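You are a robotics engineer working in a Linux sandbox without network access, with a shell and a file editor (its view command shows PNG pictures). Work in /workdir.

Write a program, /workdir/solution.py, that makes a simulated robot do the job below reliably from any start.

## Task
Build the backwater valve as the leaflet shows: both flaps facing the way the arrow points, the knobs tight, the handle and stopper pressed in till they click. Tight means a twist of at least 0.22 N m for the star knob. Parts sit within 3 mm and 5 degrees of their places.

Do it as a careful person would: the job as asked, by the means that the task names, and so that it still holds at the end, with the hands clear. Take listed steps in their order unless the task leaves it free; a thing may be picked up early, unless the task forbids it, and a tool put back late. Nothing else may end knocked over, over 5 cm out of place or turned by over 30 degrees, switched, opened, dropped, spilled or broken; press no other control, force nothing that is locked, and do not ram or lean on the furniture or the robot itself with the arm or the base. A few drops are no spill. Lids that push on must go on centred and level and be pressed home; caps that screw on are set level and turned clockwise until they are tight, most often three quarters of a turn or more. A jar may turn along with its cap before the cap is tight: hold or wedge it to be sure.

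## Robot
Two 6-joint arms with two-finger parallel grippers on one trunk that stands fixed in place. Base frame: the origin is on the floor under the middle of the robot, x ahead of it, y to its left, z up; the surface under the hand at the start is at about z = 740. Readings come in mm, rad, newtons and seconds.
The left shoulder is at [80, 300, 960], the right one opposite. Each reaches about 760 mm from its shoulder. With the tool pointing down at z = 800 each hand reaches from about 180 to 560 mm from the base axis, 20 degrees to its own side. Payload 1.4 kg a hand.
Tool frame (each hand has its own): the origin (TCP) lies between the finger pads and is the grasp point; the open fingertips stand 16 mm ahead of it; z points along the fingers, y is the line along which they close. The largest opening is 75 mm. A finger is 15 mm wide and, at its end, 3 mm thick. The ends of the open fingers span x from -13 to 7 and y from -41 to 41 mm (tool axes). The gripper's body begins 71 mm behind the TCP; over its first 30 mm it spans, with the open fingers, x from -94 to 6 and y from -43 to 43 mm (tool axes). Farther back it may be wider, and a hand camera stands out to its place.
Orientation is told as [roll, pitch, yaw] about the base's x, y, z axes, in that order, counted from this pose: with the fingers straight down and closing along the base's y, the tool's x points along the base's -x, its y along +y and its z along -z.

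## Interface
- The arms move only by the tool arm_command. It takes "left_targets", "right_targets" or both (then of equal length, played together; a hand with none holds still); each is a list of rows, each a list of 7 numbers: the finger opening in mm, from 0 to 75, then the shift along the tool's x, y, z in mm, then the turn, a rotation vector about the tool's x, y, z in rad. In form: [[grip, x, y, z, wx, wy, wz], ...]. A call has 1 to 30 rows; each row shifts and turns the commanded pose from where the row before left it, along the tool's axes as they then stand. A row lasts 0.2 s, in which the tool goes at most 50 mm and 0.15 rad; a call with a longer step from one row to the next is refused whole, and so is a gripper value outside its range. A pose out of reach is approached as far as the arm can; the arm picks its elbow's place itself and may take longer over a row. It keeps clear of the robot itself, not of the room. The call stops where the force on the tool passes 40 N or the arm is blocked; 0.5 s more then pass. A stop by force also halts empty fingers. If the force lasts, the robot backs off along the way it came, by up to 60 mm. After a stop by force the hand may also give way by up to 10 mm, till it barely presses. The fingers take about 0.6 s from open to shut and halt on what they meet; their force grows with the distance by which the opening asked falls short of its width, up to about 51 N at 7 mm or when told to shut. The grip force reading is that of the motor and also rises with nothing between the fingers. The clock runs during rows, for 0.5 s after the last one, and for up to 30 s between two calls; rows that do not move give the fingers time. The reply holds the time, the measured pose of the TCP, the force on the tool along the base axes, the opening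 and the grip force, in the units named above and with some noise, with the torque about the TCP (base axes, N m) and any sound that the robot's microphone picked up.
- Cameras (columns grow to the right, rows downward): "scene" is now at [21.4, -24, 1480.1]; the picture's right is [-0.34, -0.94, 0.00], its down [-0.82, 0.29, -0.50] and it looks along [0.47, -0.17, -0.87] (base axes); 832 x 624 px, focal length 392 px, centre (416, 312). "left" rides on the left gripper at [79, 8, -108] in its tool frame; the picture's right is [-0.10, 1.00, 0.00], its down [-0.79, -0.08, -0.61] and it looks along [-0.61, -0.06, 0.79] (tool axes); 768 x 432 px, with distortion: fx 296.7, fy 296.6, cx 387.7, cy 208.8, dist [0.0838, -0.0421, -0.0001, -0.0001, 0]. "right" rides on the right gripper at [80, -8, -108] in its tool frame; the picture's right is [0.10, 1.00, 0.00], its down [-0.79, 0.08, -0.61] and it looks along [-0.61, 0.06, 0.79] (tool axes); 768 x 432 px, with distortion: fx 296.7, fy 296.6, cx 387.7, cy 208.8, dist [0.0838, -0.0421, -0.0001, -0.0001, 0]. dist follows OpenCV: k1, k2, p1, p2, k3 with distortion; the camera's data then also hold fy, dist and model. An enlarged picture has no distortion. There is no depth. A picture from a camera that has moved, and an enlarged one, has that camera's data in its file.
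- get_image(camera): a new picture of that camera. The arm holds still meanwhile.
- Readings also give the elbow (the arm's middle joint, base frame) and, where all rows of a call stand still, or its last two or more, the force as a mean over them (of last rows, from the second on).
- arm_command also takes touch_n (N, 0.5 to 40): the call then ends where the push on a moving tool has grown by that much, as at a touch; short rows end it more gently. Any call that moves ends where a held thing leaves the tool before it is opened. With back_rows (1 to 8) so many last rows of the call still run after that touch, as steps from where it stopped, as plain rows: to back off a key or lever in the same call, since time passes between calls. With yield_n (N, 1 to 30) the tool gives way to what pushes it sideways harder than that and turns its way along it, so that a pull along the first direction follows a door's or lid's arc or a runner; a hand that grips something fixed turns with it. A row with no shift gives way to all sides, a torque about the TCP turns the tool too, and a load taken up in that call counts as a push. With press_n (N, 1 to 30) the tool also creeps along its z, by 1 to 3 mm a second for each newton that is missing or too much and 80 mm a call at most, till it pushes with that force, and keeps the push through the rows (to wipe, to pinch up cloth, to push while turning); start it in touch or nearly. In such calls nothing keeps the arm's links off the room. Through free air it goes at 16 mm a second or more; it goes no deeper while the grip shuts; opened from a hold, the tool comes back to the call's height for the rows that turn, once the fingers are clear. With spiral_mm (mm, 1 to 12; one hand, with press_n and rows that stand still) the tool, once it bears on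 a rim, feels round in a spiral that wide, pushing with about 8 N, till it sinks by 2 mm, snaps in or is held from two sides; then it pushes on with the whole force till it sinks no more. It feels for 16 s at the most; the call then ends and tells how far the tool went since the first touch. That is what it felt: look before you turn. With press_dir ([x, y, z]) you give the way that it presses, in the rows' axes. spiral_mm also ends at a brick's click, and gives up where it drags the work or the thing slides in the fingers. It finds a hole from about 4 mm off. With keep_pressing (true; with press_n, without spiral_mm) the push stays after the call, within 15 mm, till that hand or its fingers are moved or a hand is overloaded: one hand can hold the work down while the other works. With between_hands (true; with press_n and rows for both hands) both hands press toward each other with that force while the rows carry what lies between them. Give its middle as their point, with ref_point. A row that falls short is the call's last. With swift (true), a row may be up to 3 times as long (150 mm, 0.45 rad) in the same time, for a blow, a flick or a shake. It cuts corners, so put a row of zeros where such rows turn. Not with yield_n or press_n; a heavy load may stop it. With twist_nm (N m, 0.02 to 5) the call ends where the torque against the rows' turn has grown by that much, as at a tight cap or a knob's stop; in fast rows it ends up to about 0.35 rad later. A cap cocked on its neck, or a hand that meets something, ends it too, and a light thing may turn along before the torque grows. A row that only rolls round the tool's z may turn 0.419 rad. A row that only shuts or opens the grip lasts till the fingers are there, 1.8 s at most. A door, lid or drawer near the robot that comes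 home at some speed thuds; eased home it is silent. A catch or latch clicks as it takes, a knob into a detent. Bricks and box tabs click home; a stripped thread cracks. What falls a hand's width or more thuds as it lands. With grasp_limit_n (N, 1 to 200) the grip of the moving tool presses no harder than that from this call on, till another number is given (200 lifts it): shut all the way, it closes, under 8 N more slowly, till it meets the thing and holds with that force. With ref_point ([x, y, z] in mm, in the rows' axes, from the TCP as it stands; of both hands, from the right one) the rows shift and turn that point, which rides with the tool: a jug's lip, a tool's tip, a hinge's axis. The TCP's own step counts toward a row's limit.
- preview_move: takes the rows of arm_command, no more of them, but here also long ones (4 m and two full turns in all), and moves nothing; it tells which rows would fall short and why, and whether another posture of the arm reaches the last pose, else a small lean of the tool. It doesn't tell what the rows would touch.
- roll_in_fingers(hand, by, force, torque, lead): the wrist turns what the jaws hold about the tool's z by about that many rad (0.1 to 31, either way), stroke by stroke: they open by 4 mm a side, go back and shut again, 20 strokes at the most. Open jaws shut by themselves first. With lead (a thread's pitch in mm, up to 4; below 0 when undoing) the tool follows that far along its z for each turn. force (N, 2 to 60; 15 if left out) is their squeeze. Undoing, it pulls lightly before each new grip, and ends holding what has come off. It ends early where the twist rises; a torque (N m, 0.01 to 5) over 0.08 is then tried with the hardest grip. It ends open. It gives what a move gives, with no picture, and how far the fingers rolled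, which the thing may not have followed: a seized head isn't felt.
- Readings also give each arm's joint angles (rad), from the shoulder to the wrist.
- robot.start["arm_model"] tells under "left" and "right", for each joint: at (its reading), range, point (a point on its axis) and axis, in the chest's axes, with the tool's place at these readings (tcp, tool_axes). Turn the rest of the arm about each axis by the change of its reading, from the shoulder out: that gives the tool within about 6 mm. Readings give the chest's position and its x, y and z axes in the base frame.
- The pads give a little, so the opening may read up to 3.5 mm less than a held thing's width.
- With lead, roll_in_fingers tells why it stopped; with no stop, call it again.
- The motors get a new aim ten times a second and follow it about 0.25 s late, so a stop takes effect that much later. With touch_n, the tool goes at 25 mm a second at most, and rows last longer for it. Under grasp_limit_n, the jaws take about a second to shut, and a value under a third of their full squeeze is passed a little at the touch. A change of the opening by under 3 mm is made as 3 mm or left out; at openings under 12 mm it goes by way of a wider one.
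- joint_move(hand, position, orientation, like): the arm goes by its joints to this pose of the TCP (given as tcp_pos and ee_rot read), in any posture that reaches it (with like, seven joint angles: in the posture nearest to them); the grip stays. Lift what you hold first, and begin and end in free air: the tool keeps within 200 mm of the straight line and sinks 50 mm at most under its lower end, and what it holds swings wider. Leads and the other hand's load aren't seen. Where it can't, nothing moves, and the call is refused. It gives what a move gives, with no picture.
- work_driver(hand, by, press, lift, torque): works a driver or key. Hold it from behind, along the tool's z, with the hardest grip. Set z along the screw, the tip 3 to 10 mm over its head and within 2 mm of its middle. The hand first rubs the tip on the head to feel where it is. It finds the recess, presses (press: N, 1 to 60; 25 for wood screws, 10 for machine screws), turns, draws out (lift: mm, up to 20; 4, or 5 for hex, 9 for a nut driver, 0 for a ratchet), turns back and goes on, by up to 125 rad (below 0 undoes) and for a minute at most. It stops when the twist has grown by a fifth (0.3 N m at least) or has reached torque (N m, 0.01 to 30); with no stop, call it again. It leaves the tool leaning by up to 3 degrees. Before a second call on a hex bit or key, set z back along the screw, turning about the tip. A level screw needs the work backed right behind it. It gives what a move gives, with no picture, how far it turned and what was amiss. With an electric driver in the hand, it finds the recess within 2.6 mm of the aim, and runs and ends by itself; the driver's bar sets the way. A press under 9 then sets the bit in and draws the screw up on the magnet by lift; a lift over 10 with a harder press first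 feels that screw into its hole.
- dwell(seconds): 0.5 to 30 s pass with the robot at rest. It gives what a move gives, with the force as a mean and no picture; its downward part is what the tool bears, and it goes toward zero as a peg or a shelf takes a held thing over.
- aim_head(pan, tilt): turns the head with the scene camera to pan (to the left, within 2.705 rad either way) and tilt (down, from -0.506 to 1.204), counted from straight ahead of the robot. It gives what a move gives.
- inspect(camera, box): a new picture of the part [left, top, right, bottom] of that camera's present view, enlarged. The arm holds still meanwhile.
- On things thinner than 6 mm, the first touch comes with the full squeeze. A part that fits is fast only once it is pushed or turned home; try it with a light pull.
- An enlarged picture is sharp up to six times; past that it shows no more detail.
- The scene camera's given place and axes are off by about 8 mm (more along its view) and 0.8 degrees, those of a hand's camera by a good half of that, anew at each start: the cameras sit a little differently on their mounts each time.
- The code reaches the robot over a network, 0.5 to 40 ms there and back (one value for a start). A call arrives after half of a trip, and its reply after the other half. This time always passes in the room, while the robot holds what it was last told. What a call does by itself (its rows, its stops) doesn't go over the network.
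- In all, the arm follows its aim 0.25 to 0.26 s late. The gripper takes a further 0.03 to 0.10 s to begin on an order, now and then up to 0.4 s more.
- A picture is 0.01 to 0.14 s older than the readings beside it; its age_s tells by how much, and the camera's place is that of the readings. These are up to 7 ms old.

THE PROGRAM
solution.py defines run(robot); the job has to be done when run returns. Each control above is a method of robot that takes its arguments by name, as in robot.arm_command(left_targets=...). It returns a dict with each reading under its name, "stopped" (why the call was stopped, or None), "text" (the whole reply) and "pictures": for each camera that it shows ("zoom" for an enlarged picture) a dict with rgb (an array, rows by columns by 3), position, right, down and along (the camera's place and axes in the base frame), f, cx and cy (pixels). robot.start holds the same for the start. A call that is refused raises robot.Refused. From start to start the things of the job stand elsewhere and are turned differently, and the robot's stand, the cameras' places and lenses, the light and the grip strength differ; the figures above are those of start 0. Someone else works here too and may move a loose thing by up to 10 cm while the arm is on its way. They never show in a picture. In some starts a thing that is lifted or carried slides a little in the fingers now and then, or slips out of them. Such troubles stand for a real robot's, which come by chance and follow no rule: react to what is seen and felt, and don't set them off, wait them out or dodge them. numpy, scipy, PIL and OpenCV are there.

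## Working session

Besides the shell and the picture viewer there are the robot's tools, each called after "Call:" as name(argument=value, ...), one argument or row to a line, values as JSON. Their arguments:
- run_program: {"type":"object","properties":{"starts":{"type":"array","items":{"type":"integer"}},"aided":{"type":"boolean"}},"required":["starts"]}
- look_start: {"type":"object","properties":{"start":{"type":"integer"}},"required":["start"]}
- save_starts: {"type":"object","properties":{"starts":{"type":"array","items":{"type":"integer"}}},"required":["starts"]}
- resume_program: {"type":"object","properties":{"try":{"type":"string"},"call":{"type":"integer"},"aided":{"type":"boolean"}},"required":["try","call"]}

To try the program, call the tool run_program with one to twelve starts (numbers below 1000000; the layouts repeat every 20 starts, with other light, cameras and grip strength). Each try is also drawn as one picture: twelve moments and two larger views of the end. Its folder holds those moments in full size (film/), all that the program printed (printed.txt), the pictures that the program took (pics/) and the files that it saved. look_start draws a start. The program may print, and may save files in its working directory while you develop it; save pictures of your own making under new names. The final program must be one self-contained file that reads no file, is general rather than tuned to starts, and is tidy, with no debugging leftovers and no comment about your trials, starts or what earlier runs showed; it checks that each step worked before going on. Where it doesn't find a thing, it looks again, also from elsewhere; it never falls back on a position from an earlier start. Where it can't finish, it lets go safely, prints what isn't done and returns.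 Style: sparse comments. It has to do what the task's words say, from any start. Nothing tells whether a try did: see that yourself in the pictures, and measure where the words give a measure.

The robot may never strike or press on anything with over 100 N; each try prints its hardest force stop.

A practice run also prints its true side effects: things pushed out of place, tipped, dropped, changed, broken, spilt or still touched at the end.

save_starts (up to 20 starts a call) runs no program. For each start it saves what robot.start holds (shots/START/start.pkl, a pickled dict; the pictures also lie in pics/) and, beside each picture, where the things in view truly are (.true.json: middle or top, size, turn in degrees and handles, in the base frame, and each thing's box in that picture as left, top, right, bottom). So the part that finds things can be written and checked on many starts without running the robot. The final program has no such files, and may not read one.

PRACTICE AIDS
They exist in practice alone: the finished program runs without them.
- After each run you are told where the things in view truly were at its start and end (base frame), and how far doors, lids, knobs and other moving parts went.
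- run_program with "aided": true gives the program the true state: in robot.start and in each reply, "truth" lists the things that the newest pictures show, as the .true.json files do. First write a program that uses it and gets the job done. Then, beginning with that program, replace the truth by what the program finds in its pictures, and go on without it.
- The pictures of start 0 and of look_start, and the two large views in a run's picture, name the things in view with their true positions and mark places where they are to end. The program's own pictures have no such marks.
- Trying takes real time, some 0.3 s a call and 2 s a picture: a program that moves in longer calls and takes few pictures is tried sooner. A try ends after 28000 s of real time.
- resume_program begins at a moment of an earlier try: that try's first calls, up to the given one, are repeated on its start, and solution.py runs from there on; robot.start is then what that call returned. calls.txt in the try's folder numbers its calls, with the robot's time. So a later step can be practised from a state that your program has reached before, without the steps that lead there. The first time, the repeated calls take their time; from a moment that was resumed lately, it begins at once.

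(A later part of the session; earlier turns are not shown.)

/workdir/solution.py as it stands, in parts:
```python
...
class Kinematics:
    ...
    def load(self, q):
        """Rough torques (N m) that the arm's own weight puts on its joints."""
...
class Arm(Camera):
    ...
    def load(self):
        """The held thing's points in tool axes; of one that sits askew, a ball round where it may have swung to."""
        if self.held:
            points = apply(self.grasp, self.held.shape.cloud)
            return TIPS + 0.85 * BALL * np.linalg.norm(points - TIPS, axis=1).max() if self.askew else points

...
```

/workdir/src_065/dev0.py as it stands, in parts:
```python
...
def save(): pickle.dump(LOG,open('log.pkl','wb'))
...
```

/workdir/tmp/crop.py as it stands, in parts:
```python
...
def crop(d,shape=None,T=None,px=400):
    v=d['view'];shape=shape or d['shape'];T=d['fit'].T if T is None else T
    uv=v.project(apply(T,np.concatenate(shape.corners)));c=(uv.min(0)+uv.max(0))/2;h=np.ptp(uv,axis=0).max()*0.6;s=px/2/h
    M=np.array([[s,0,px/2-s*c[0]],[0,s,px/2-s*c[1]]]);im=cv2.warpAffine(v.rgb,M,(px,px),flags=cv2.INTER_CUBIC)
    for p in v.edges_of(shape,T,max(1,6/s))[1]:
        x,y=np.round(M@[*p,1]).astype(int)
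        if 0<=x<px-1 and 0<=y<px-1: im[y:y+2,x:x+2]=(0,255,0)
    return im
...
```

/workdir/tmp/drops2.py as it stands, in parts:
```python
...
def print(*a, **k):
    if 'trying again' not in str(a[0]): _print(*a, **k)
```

Call:
run_program(
  starts=[248,230,231,232],
)

```text
start 248: the program ran to its end; ended at 2615 s after 1268 calls; force stops 0; side effects: none; picture: runs/065_start248/film.png
truly, at the start (base frame, mm): steel flap gate middle [643.0, 226.0, 815.0], turned -176.0 degrees; black flap gate middle [713.0, 231.0, 815.0], turned -176.0 degrees; lid gasket middle [411.0, 234.0, 757.0], turned -87.0 degrees; backwater valve lid middle [577.0, -368.0, 758.0], turned -83.0 degrees; star knob middle [550.0, 185.0, 753.0], turned -64.0 degrees; star knob middle [381.0, -381.0, 753.0], turned -15.0 degrees; star knob middle [379.0, -2.0, 753.0], turned 59.0 degrees; locking handle middle [359.0, -112.0, 752.0], turned 144.0 degrees; test stopper middle [455.0, -180.0, 756.0], turned 74.0 degrees; lever block middle [415.0, -290.0, 757.0], turned -90.0 degrees; gasket rest middle [411.0, 234.0, 748.0], turned -87.0 degrees; gate rack middle [683.0, 229.0, 762.0], turned 4.0 degrees
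truly, at the end (base frame, mm): steel flap gate middle [570.0, 3.0, 823.0], turned -90.0 degrees; lid gasket middle [570.0, -40.0, 891.0], turned 90.0 degrees; backwater valve lid middle [570.0, -40.0, 911.0], turned -90.0 degrees; star knob middle [648.0, -137.0, 914.0], turned -7.0 degrees; star knob middle [647.0, 56.0, 914.0], turned -84.0 degrees; star knob middle [492.0, 58.0, 914.0], turned 152.0 degrees; star knob middle [492.0, -136.0, 914.0], turned 154.0 degrees; locking handle middle [570.0, -98.0, 912.0], turned 90.0 degrees; test stopper middle [570.0, 24.0, 917.0], turned 97.0 degrees
no way found to bring the knob 1 to its place; trying again
no way found to bring the knob 1 to its place; trying again
The knob 1 holds 0.31 N m.
The knob 2 holds 0.33 N m.
The knob 3 holds 0.38 N m.
The knob 4 holds 0.32 N m.
The valve is built.

start 230: the program ran to its end; ended at 2003 s after 1083 calls; force stops 0; side effects: none; picture: runs/065_start230/film.png
truly, at the start (base frame, mm): steel flap gate middle [659.0, 274.0, 815.0], turned 144.0 degrees; black flap gate middle [716.0, 232.0, 815.0], turned 144.0 degrees; lid gasket middle [441.0, 305.0, 757.0], turned -73.0 degrees; backwater valve lid middle [600.0, -486.0, 758.0], turned 85.0 degrees; star knob middle [322.0, 12.0, 753.0], turned -152.0 degrees; star knob middle [394.0, 18.0, 753.0], turned -115.0 degrees; star knob middle [339.0, -319.0, 753.0], turned -133.0 degrees; star knob middle [384.0, -424.0, 753.0], turned 82.0 degrees; locking handle middle [387.0, -200.0, 752.0], turned -167.0 degrees; test stopper middle [551.0, -306.0, 756.0], turned -69.0 degrees; lever block middle [415.0, -290.0, 757.0], turned -90.0 degrees; gasket rest middle [441.0, 305.0, 748.0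], turned -73.0 degrees; gate rack middle [692.0, 250.0, 762.0], turned -36.0 degrees
truly, at the end (base frame, mm): steel flap gate middle [570.0, 3.0, 823.0], turned -90.0 degrees; black flap gate middle [570.0, -67.0, 823.0], turned -90.0 degrees; lid gasket middle [570.0, -40.0, 891.0], turned -90.0 degrees; backwater valve lid middle [571.0, -40.0, 911.0], turned -90.0 degrees; star knob middle [493.0, -138.0, 914.0], turned -86.0 degrees; star knob middle [648.0, 57.0, 914.0], turned -14.0 degrees; star knob middle [493.0, 56.0, 914.0], turned -99.0 degrees; star knob middle [646.0, -136.0, 914.0], turned 132.0 degrees; locking handle middle [571.0, -98.0, 912.0], turned 90.0 degrees; test stopper middle [571.0, 24.0, 917.0], turned -27.0 degrees
The knob 1 holds 0.41 N m.
The knob 2 holds 0.32 N m.
The knob 3 holds 0.39 N m.
The knob 4 holds 0.36 N m.
The valve is built.

start 231: the program ran to its end; ended at 2218 s after 1137 calls; force stops 0; side effects: none; picture: runs/065_start231/film.png
truly, at the start (base frame, mm): steel flap gate middle [691.0, 302.0, 815.0], turned -160.0 degrees; black flap gate middle [757.0, 326.0, 815.0], turned -160.0 degrees; lid gasket middle [449.0, 373.0, 757.0], turned -76.0 degrees; backwater valve lid middle [611.0, -295.0, 758.0], turned -91.0 degrees; star knob middle [397.0, 171.0, 753.0], turned 180.0 degrees; star knob middle [434.0, -338.0, 753.0], turned -110.0 degrees; star knob middle [440.0, -61.0, 753.0], turned -75.0 degrees; star knob middle [411.0, 81.0, 753.0], turned -2.0 degrees; locking handle middle [349.0, -91.0, 752.0], turned -30.0 degrees; test stopper middle [442.0, -453.0, 756.0], turned -21.0 degrees; lever block middle [415.0, -240.0, 757.0], turned -90.0 degrees; gasket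 rest middle [449.0, 373.0, 748.0], turned -76.0 degrees; gate rack middle [728.0, 316.0, 762.0], turned 20.0 degrees
truly, at the end (base frame, mm): steel flap gate middle [569.0, 52.0, 823.0], turned -90.0 degrees; black flap gate middle [570.0, -18.0, 823.0], turned -90.0 degrees; lid gasket middle [569.0, 10.0, 891.0], turned -90.0 degrees; backwater valve lid middle [571.0, 10.0, 911.0], turned -90.0 degrees; star knob middle [492.0, -87.0, 914.0], turned -178.0 degrees; star knob middle [648.0, -87.0, 914.0], turned 18.0 degrees; star knob middle [648.0, 106.0, 914.0], turned -45.0 degrees; star knob middle [494.0, 108.0, 914.0], turned 35.0 degrees; locking handle middle [571.0, -48.0, 912.0], turned 90.0 degrees; test stopper middle [571.0, 74.0, 917.0], turned 88.0 degrees
the black gate was not gripped; trying again
the knob 1 has not caught the thread; trying again
The knob 1 holds 0.40 N m.
the knob 2 is not where it should be; trying again
The knob 2 holds 0.36 N m.
The knob 3 holds 0.35 N m.
The knob 4 holds 0.39 N m.
The valve is built.

start 232: the program ran to its end; ended at 2195 s after 1211 calls; force stops 0; side effects: none; picture: runs/065_start232/film.png
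truly, at the start (base frame, mm): steel flap gate middle [669.0, 121.0, 815.0], turned -147.0 degrees; black flap gate middle [728.0, 159.0, 815.0], turned -147.0 degrees; lid gasket middle [504.0, 255.0, 757.0], turned -87.0 degrees; backwater valve lid middle [506.0, -514.0, 758.0], turned 82.0 degrees; star knob middle [404.0, 40.0, 753.0], turned 163.0 degrees; star knob middle [407.0, -51.0, 753.0], turned 5.0 degrees; star knob middle [384.0, -143.0, 753.0], turned -179.0 degrees; star knob middle [325.0, 13.0, 753.0], turned -177.0 degrees; locking handle middle [416.0, -216.0, 752.0], turned -81.0 degrees; test stopper middle [361.0, -451.0, 756.0], turned 81.0 degrees; lever block middle [415.0, -340.0, 757.0], turned -90.0 degrees; gasket rest middle [504.0, 255.0, 748.0], turned -87.0 degrees; gate rack middle [703.0, 143.0, 762.0], turned 33.0 degrees; backwater valve leaflet middle [838.0, -405.0, 873.0], turned -111.0 degrees
truly, at the end (base frame, mm): steel flap gate middle [570.0, -48.0, 823.0], turned -90.0 degrees; black flap gate middle [570.0, -118.0, 823.0], turned -90.0 degrees; lid gasket middle [570.0, -89.0, 891.0], turned -90.0 degrees; backwater valve lid middle [571.0, -90.0, 911.0], turned -90.0 degrees; star knob middle [648.0, -188.0, 914.0], turned -55.0 degrees; star knob middle [648.0, 8.0, 914.0], turned 34.0 degrees; star knob middle [493.0, 6.0, 914.0], turned -97.0 degrees; star knob middle [493.0, -188.0, 914.0], turned -99.0 degrees; locking handle middle [571.0, -148.0, 912.0], turned -90.0 degrees; test stopper middle [571.0, -26.0, 917.0], turned 23.0 degrees
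The knob 1 holds 0.32 N m.
the knob 2 slipped out of the fingers; trying again
The knob 2 holds 0.44 N m.
The knob 3 holds 0.36 N m.
The knob 4 holds 0.42 N m.
the handle slipped out of the fingers; trying again
the stopper is not where it should be; trying again
The valve is built.
```

```bash
cd /workdir; md5sum solution.py final_065.py runs/065_start232/solution.py; cat > tmp/r3.py <<'E'
import glob, json, numpy as np
from PIL import Image, ImageDraw
runs=['063_start224','063_start225','064_start226','064_start227','064_start229','065_start248','065_start230','065_start231','065_start232']
W=Image.new('RGB',(533*3,400*3))
for k,r in enumerate(runs):
    im=Image.open(f'runs/{r}/film.png').convert('RGB').crop((53,600,586,1000)); ImageDraw.Draw(im).text((4,4),r,fill=(255,255,0)); W.paste(im,(533*(k%3),400*(k//3)))
W.save('tmp/ends65.png')
body={'224':None}
G=Image.new('RGB',(520*3,390*3))
for k,r in enumerate(runs):
    best=None
    fs=sorted(glob.glob(f'runs/{r}/pics/*_zoom.json'),key=lambda f:int(f.split('/')[-1].split('_')[0]))
    head=[f for f in fs if json.load(open(f))['position'][2]>1400]
    scenes={int(f.split('/')[-1].split('_')[0]) for f in glob.glob(f'runs/{r}/pics/*_scene.json')}
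    ex=[f for f in head if int(f.split('/')[-1].split('_')[0])+1 in scenes and int(f.split('/')[-1].split('_')[0])+2 in scenes]
    print(r,[f.split('/')[-1][:4] for f in ex])
    f=[f for f in ex if int(f.split('/')[-1].split('_')[0])>60][2]
    im=Image.open(f[:-4]+'png').convert('RGB').resize((520,390)); ImageDraw.Draw(im).text((4,4),r+' '+f.split('/')[-1],fill=(255,255,0)); G.paste(im,(520*(k%3),390*(k//3)))
G.save('tmp/gates65.png')
E
python3 tmp/r3.py; for r in 063_start224 063_start225; do echo $r; cat runs/$r/printed.txt; done
```

```text
dca7990ec93dea8f453477c00a00813a  solution.py
dca7990ec93dea8f453477c00a00813a  final_065.py
dca7990ec93dea8f453477c00a00813a  runs/065_start232/solution.py
063_start224 ['130_', '200_', '260_', '478_', '646_', '819_', '987_', '1151', '1230']
063_start225 ['147_', '210_', '259_', '307_', '601_', '790_', '961_', '1130', '1203']
064_start226 ['151_', '221_', '275_', '324_', '635_', '820_', '985_', '1154', '1223']
064_start227 ['135_', '185_', '226_', '275_', '451_', '627_', '792_', '961_', '1033']
064_start229 ['157_', '227_', '276_', '324_', '637_', '811_', '979_', '1141', '1237']
065_start248 ['180_', '257_', '339_', '389_', '663_', '859_', '1041', '1213', '1284']
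065_start230 ['144_', '207_', '259_', '346_', '531_', '715_', '881_', '1047', '1101']
065_start231 ['149_', '252_', '287_', '332_', '546_', '732_', '897_', '1065', '1141']
065_start232 ['125_', '179_', '234_', '309_', '602_', '806_', '970_', '1141', '1215']
063_start224
the left arm was stopped on its way: stopped in row 11 (left hand): the force on the tool passed its limit at 46 N (the readings are from after the stop); the commanded pose is now the measured one; trying again
no way found to bring the lid to its place; trying again
the lid is not where it should be; trying again
the lid is not where it should be; trying again
no way found to bring the lid to its place; trying again
the lid is not where it should be; trying again
the lid is not where it should be; trying again
no way found to bring the lid to its place; trying again
The knob 1 holds 0.44 N m.
The knob 2 holds 0.30 N m.
The knob 3 holds 0.32 N m.
The knob 4 holds 0.42 N m.
The valve is built.
063_start225
The knob 1 holds 0.38 N m.
The knob 2 holds 0.32 N m.
The knob 3 holds 0.43 N m.
The knob 4 holds 0.43 N m.
The valve is built.
```

View /workdir/tmp/ends65.png

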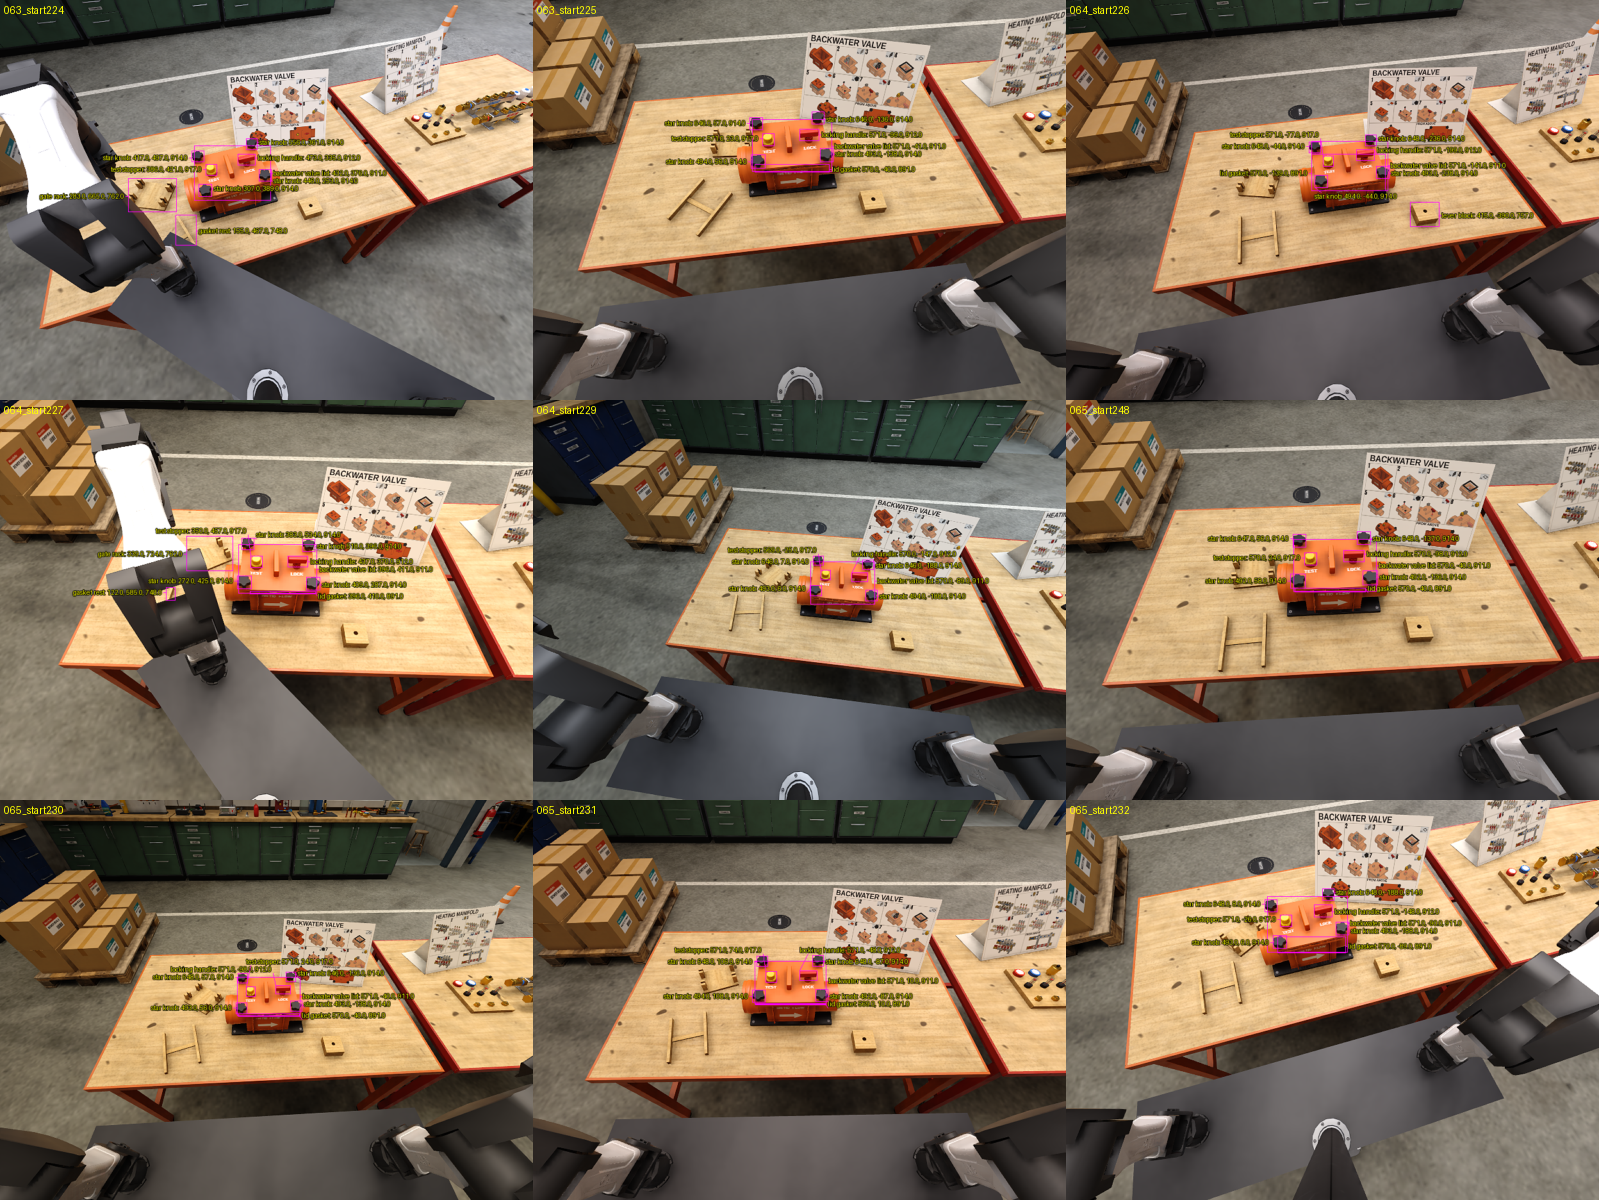

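View /workdir/tmp/gates65.png

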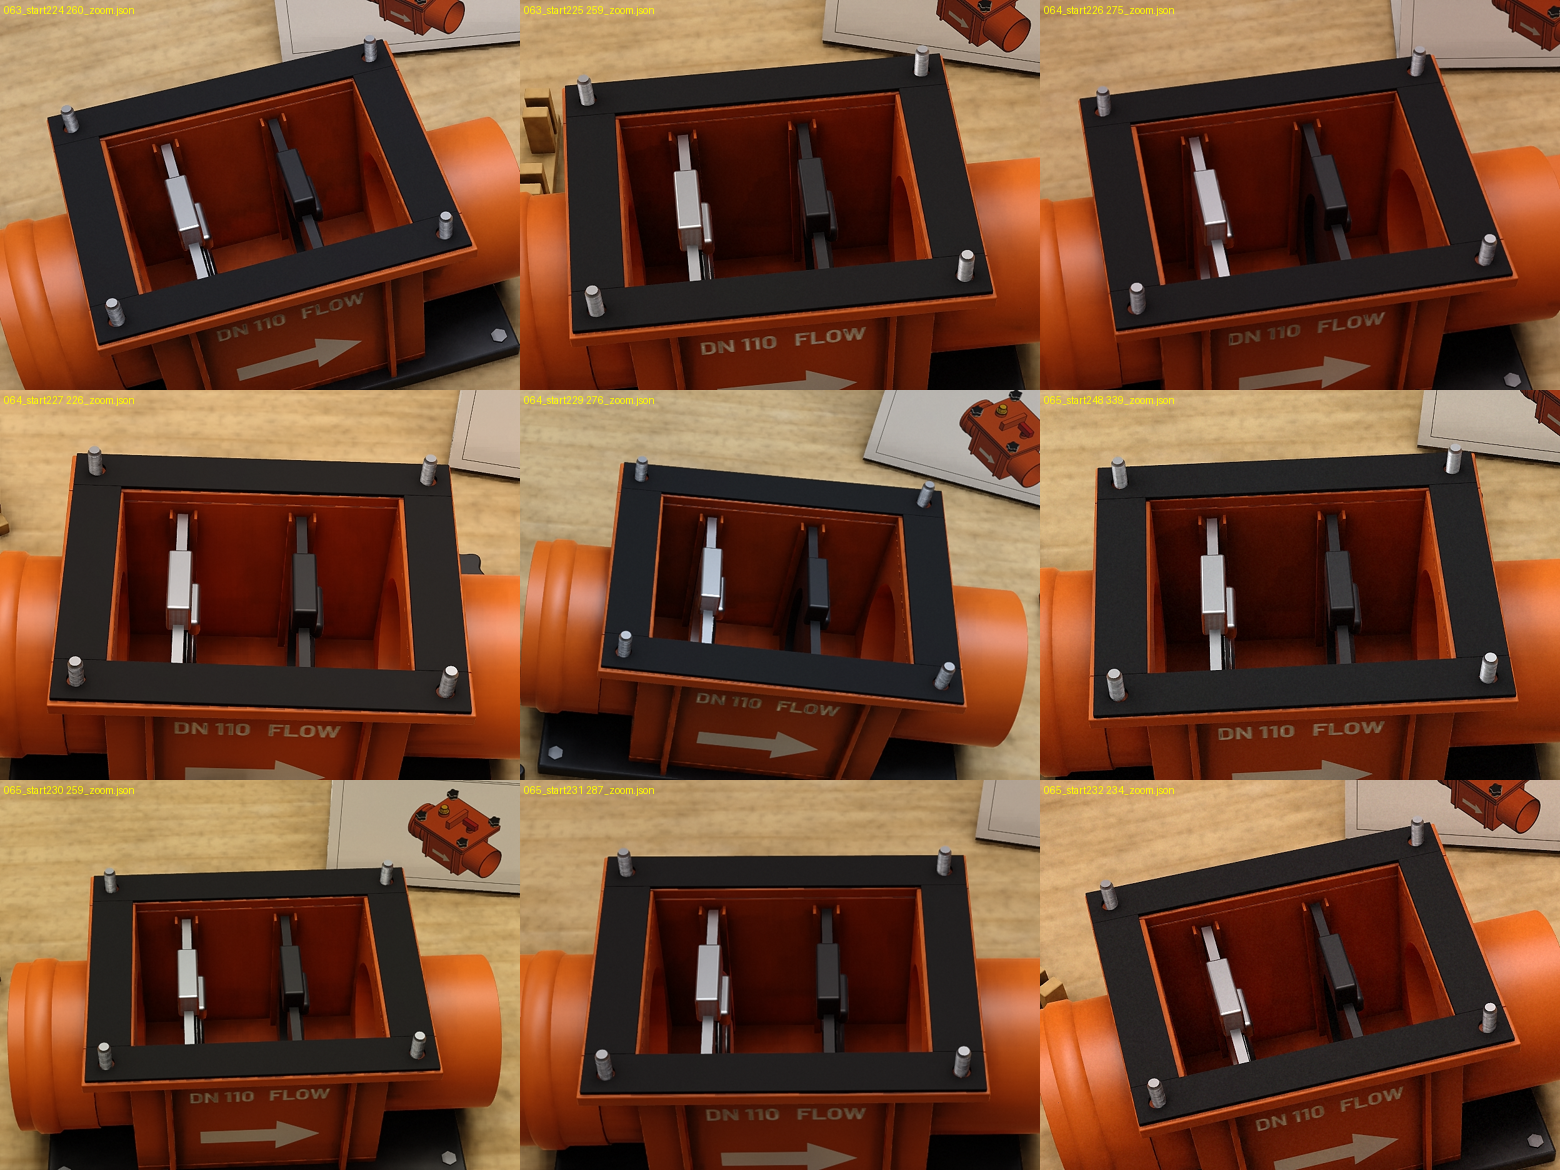

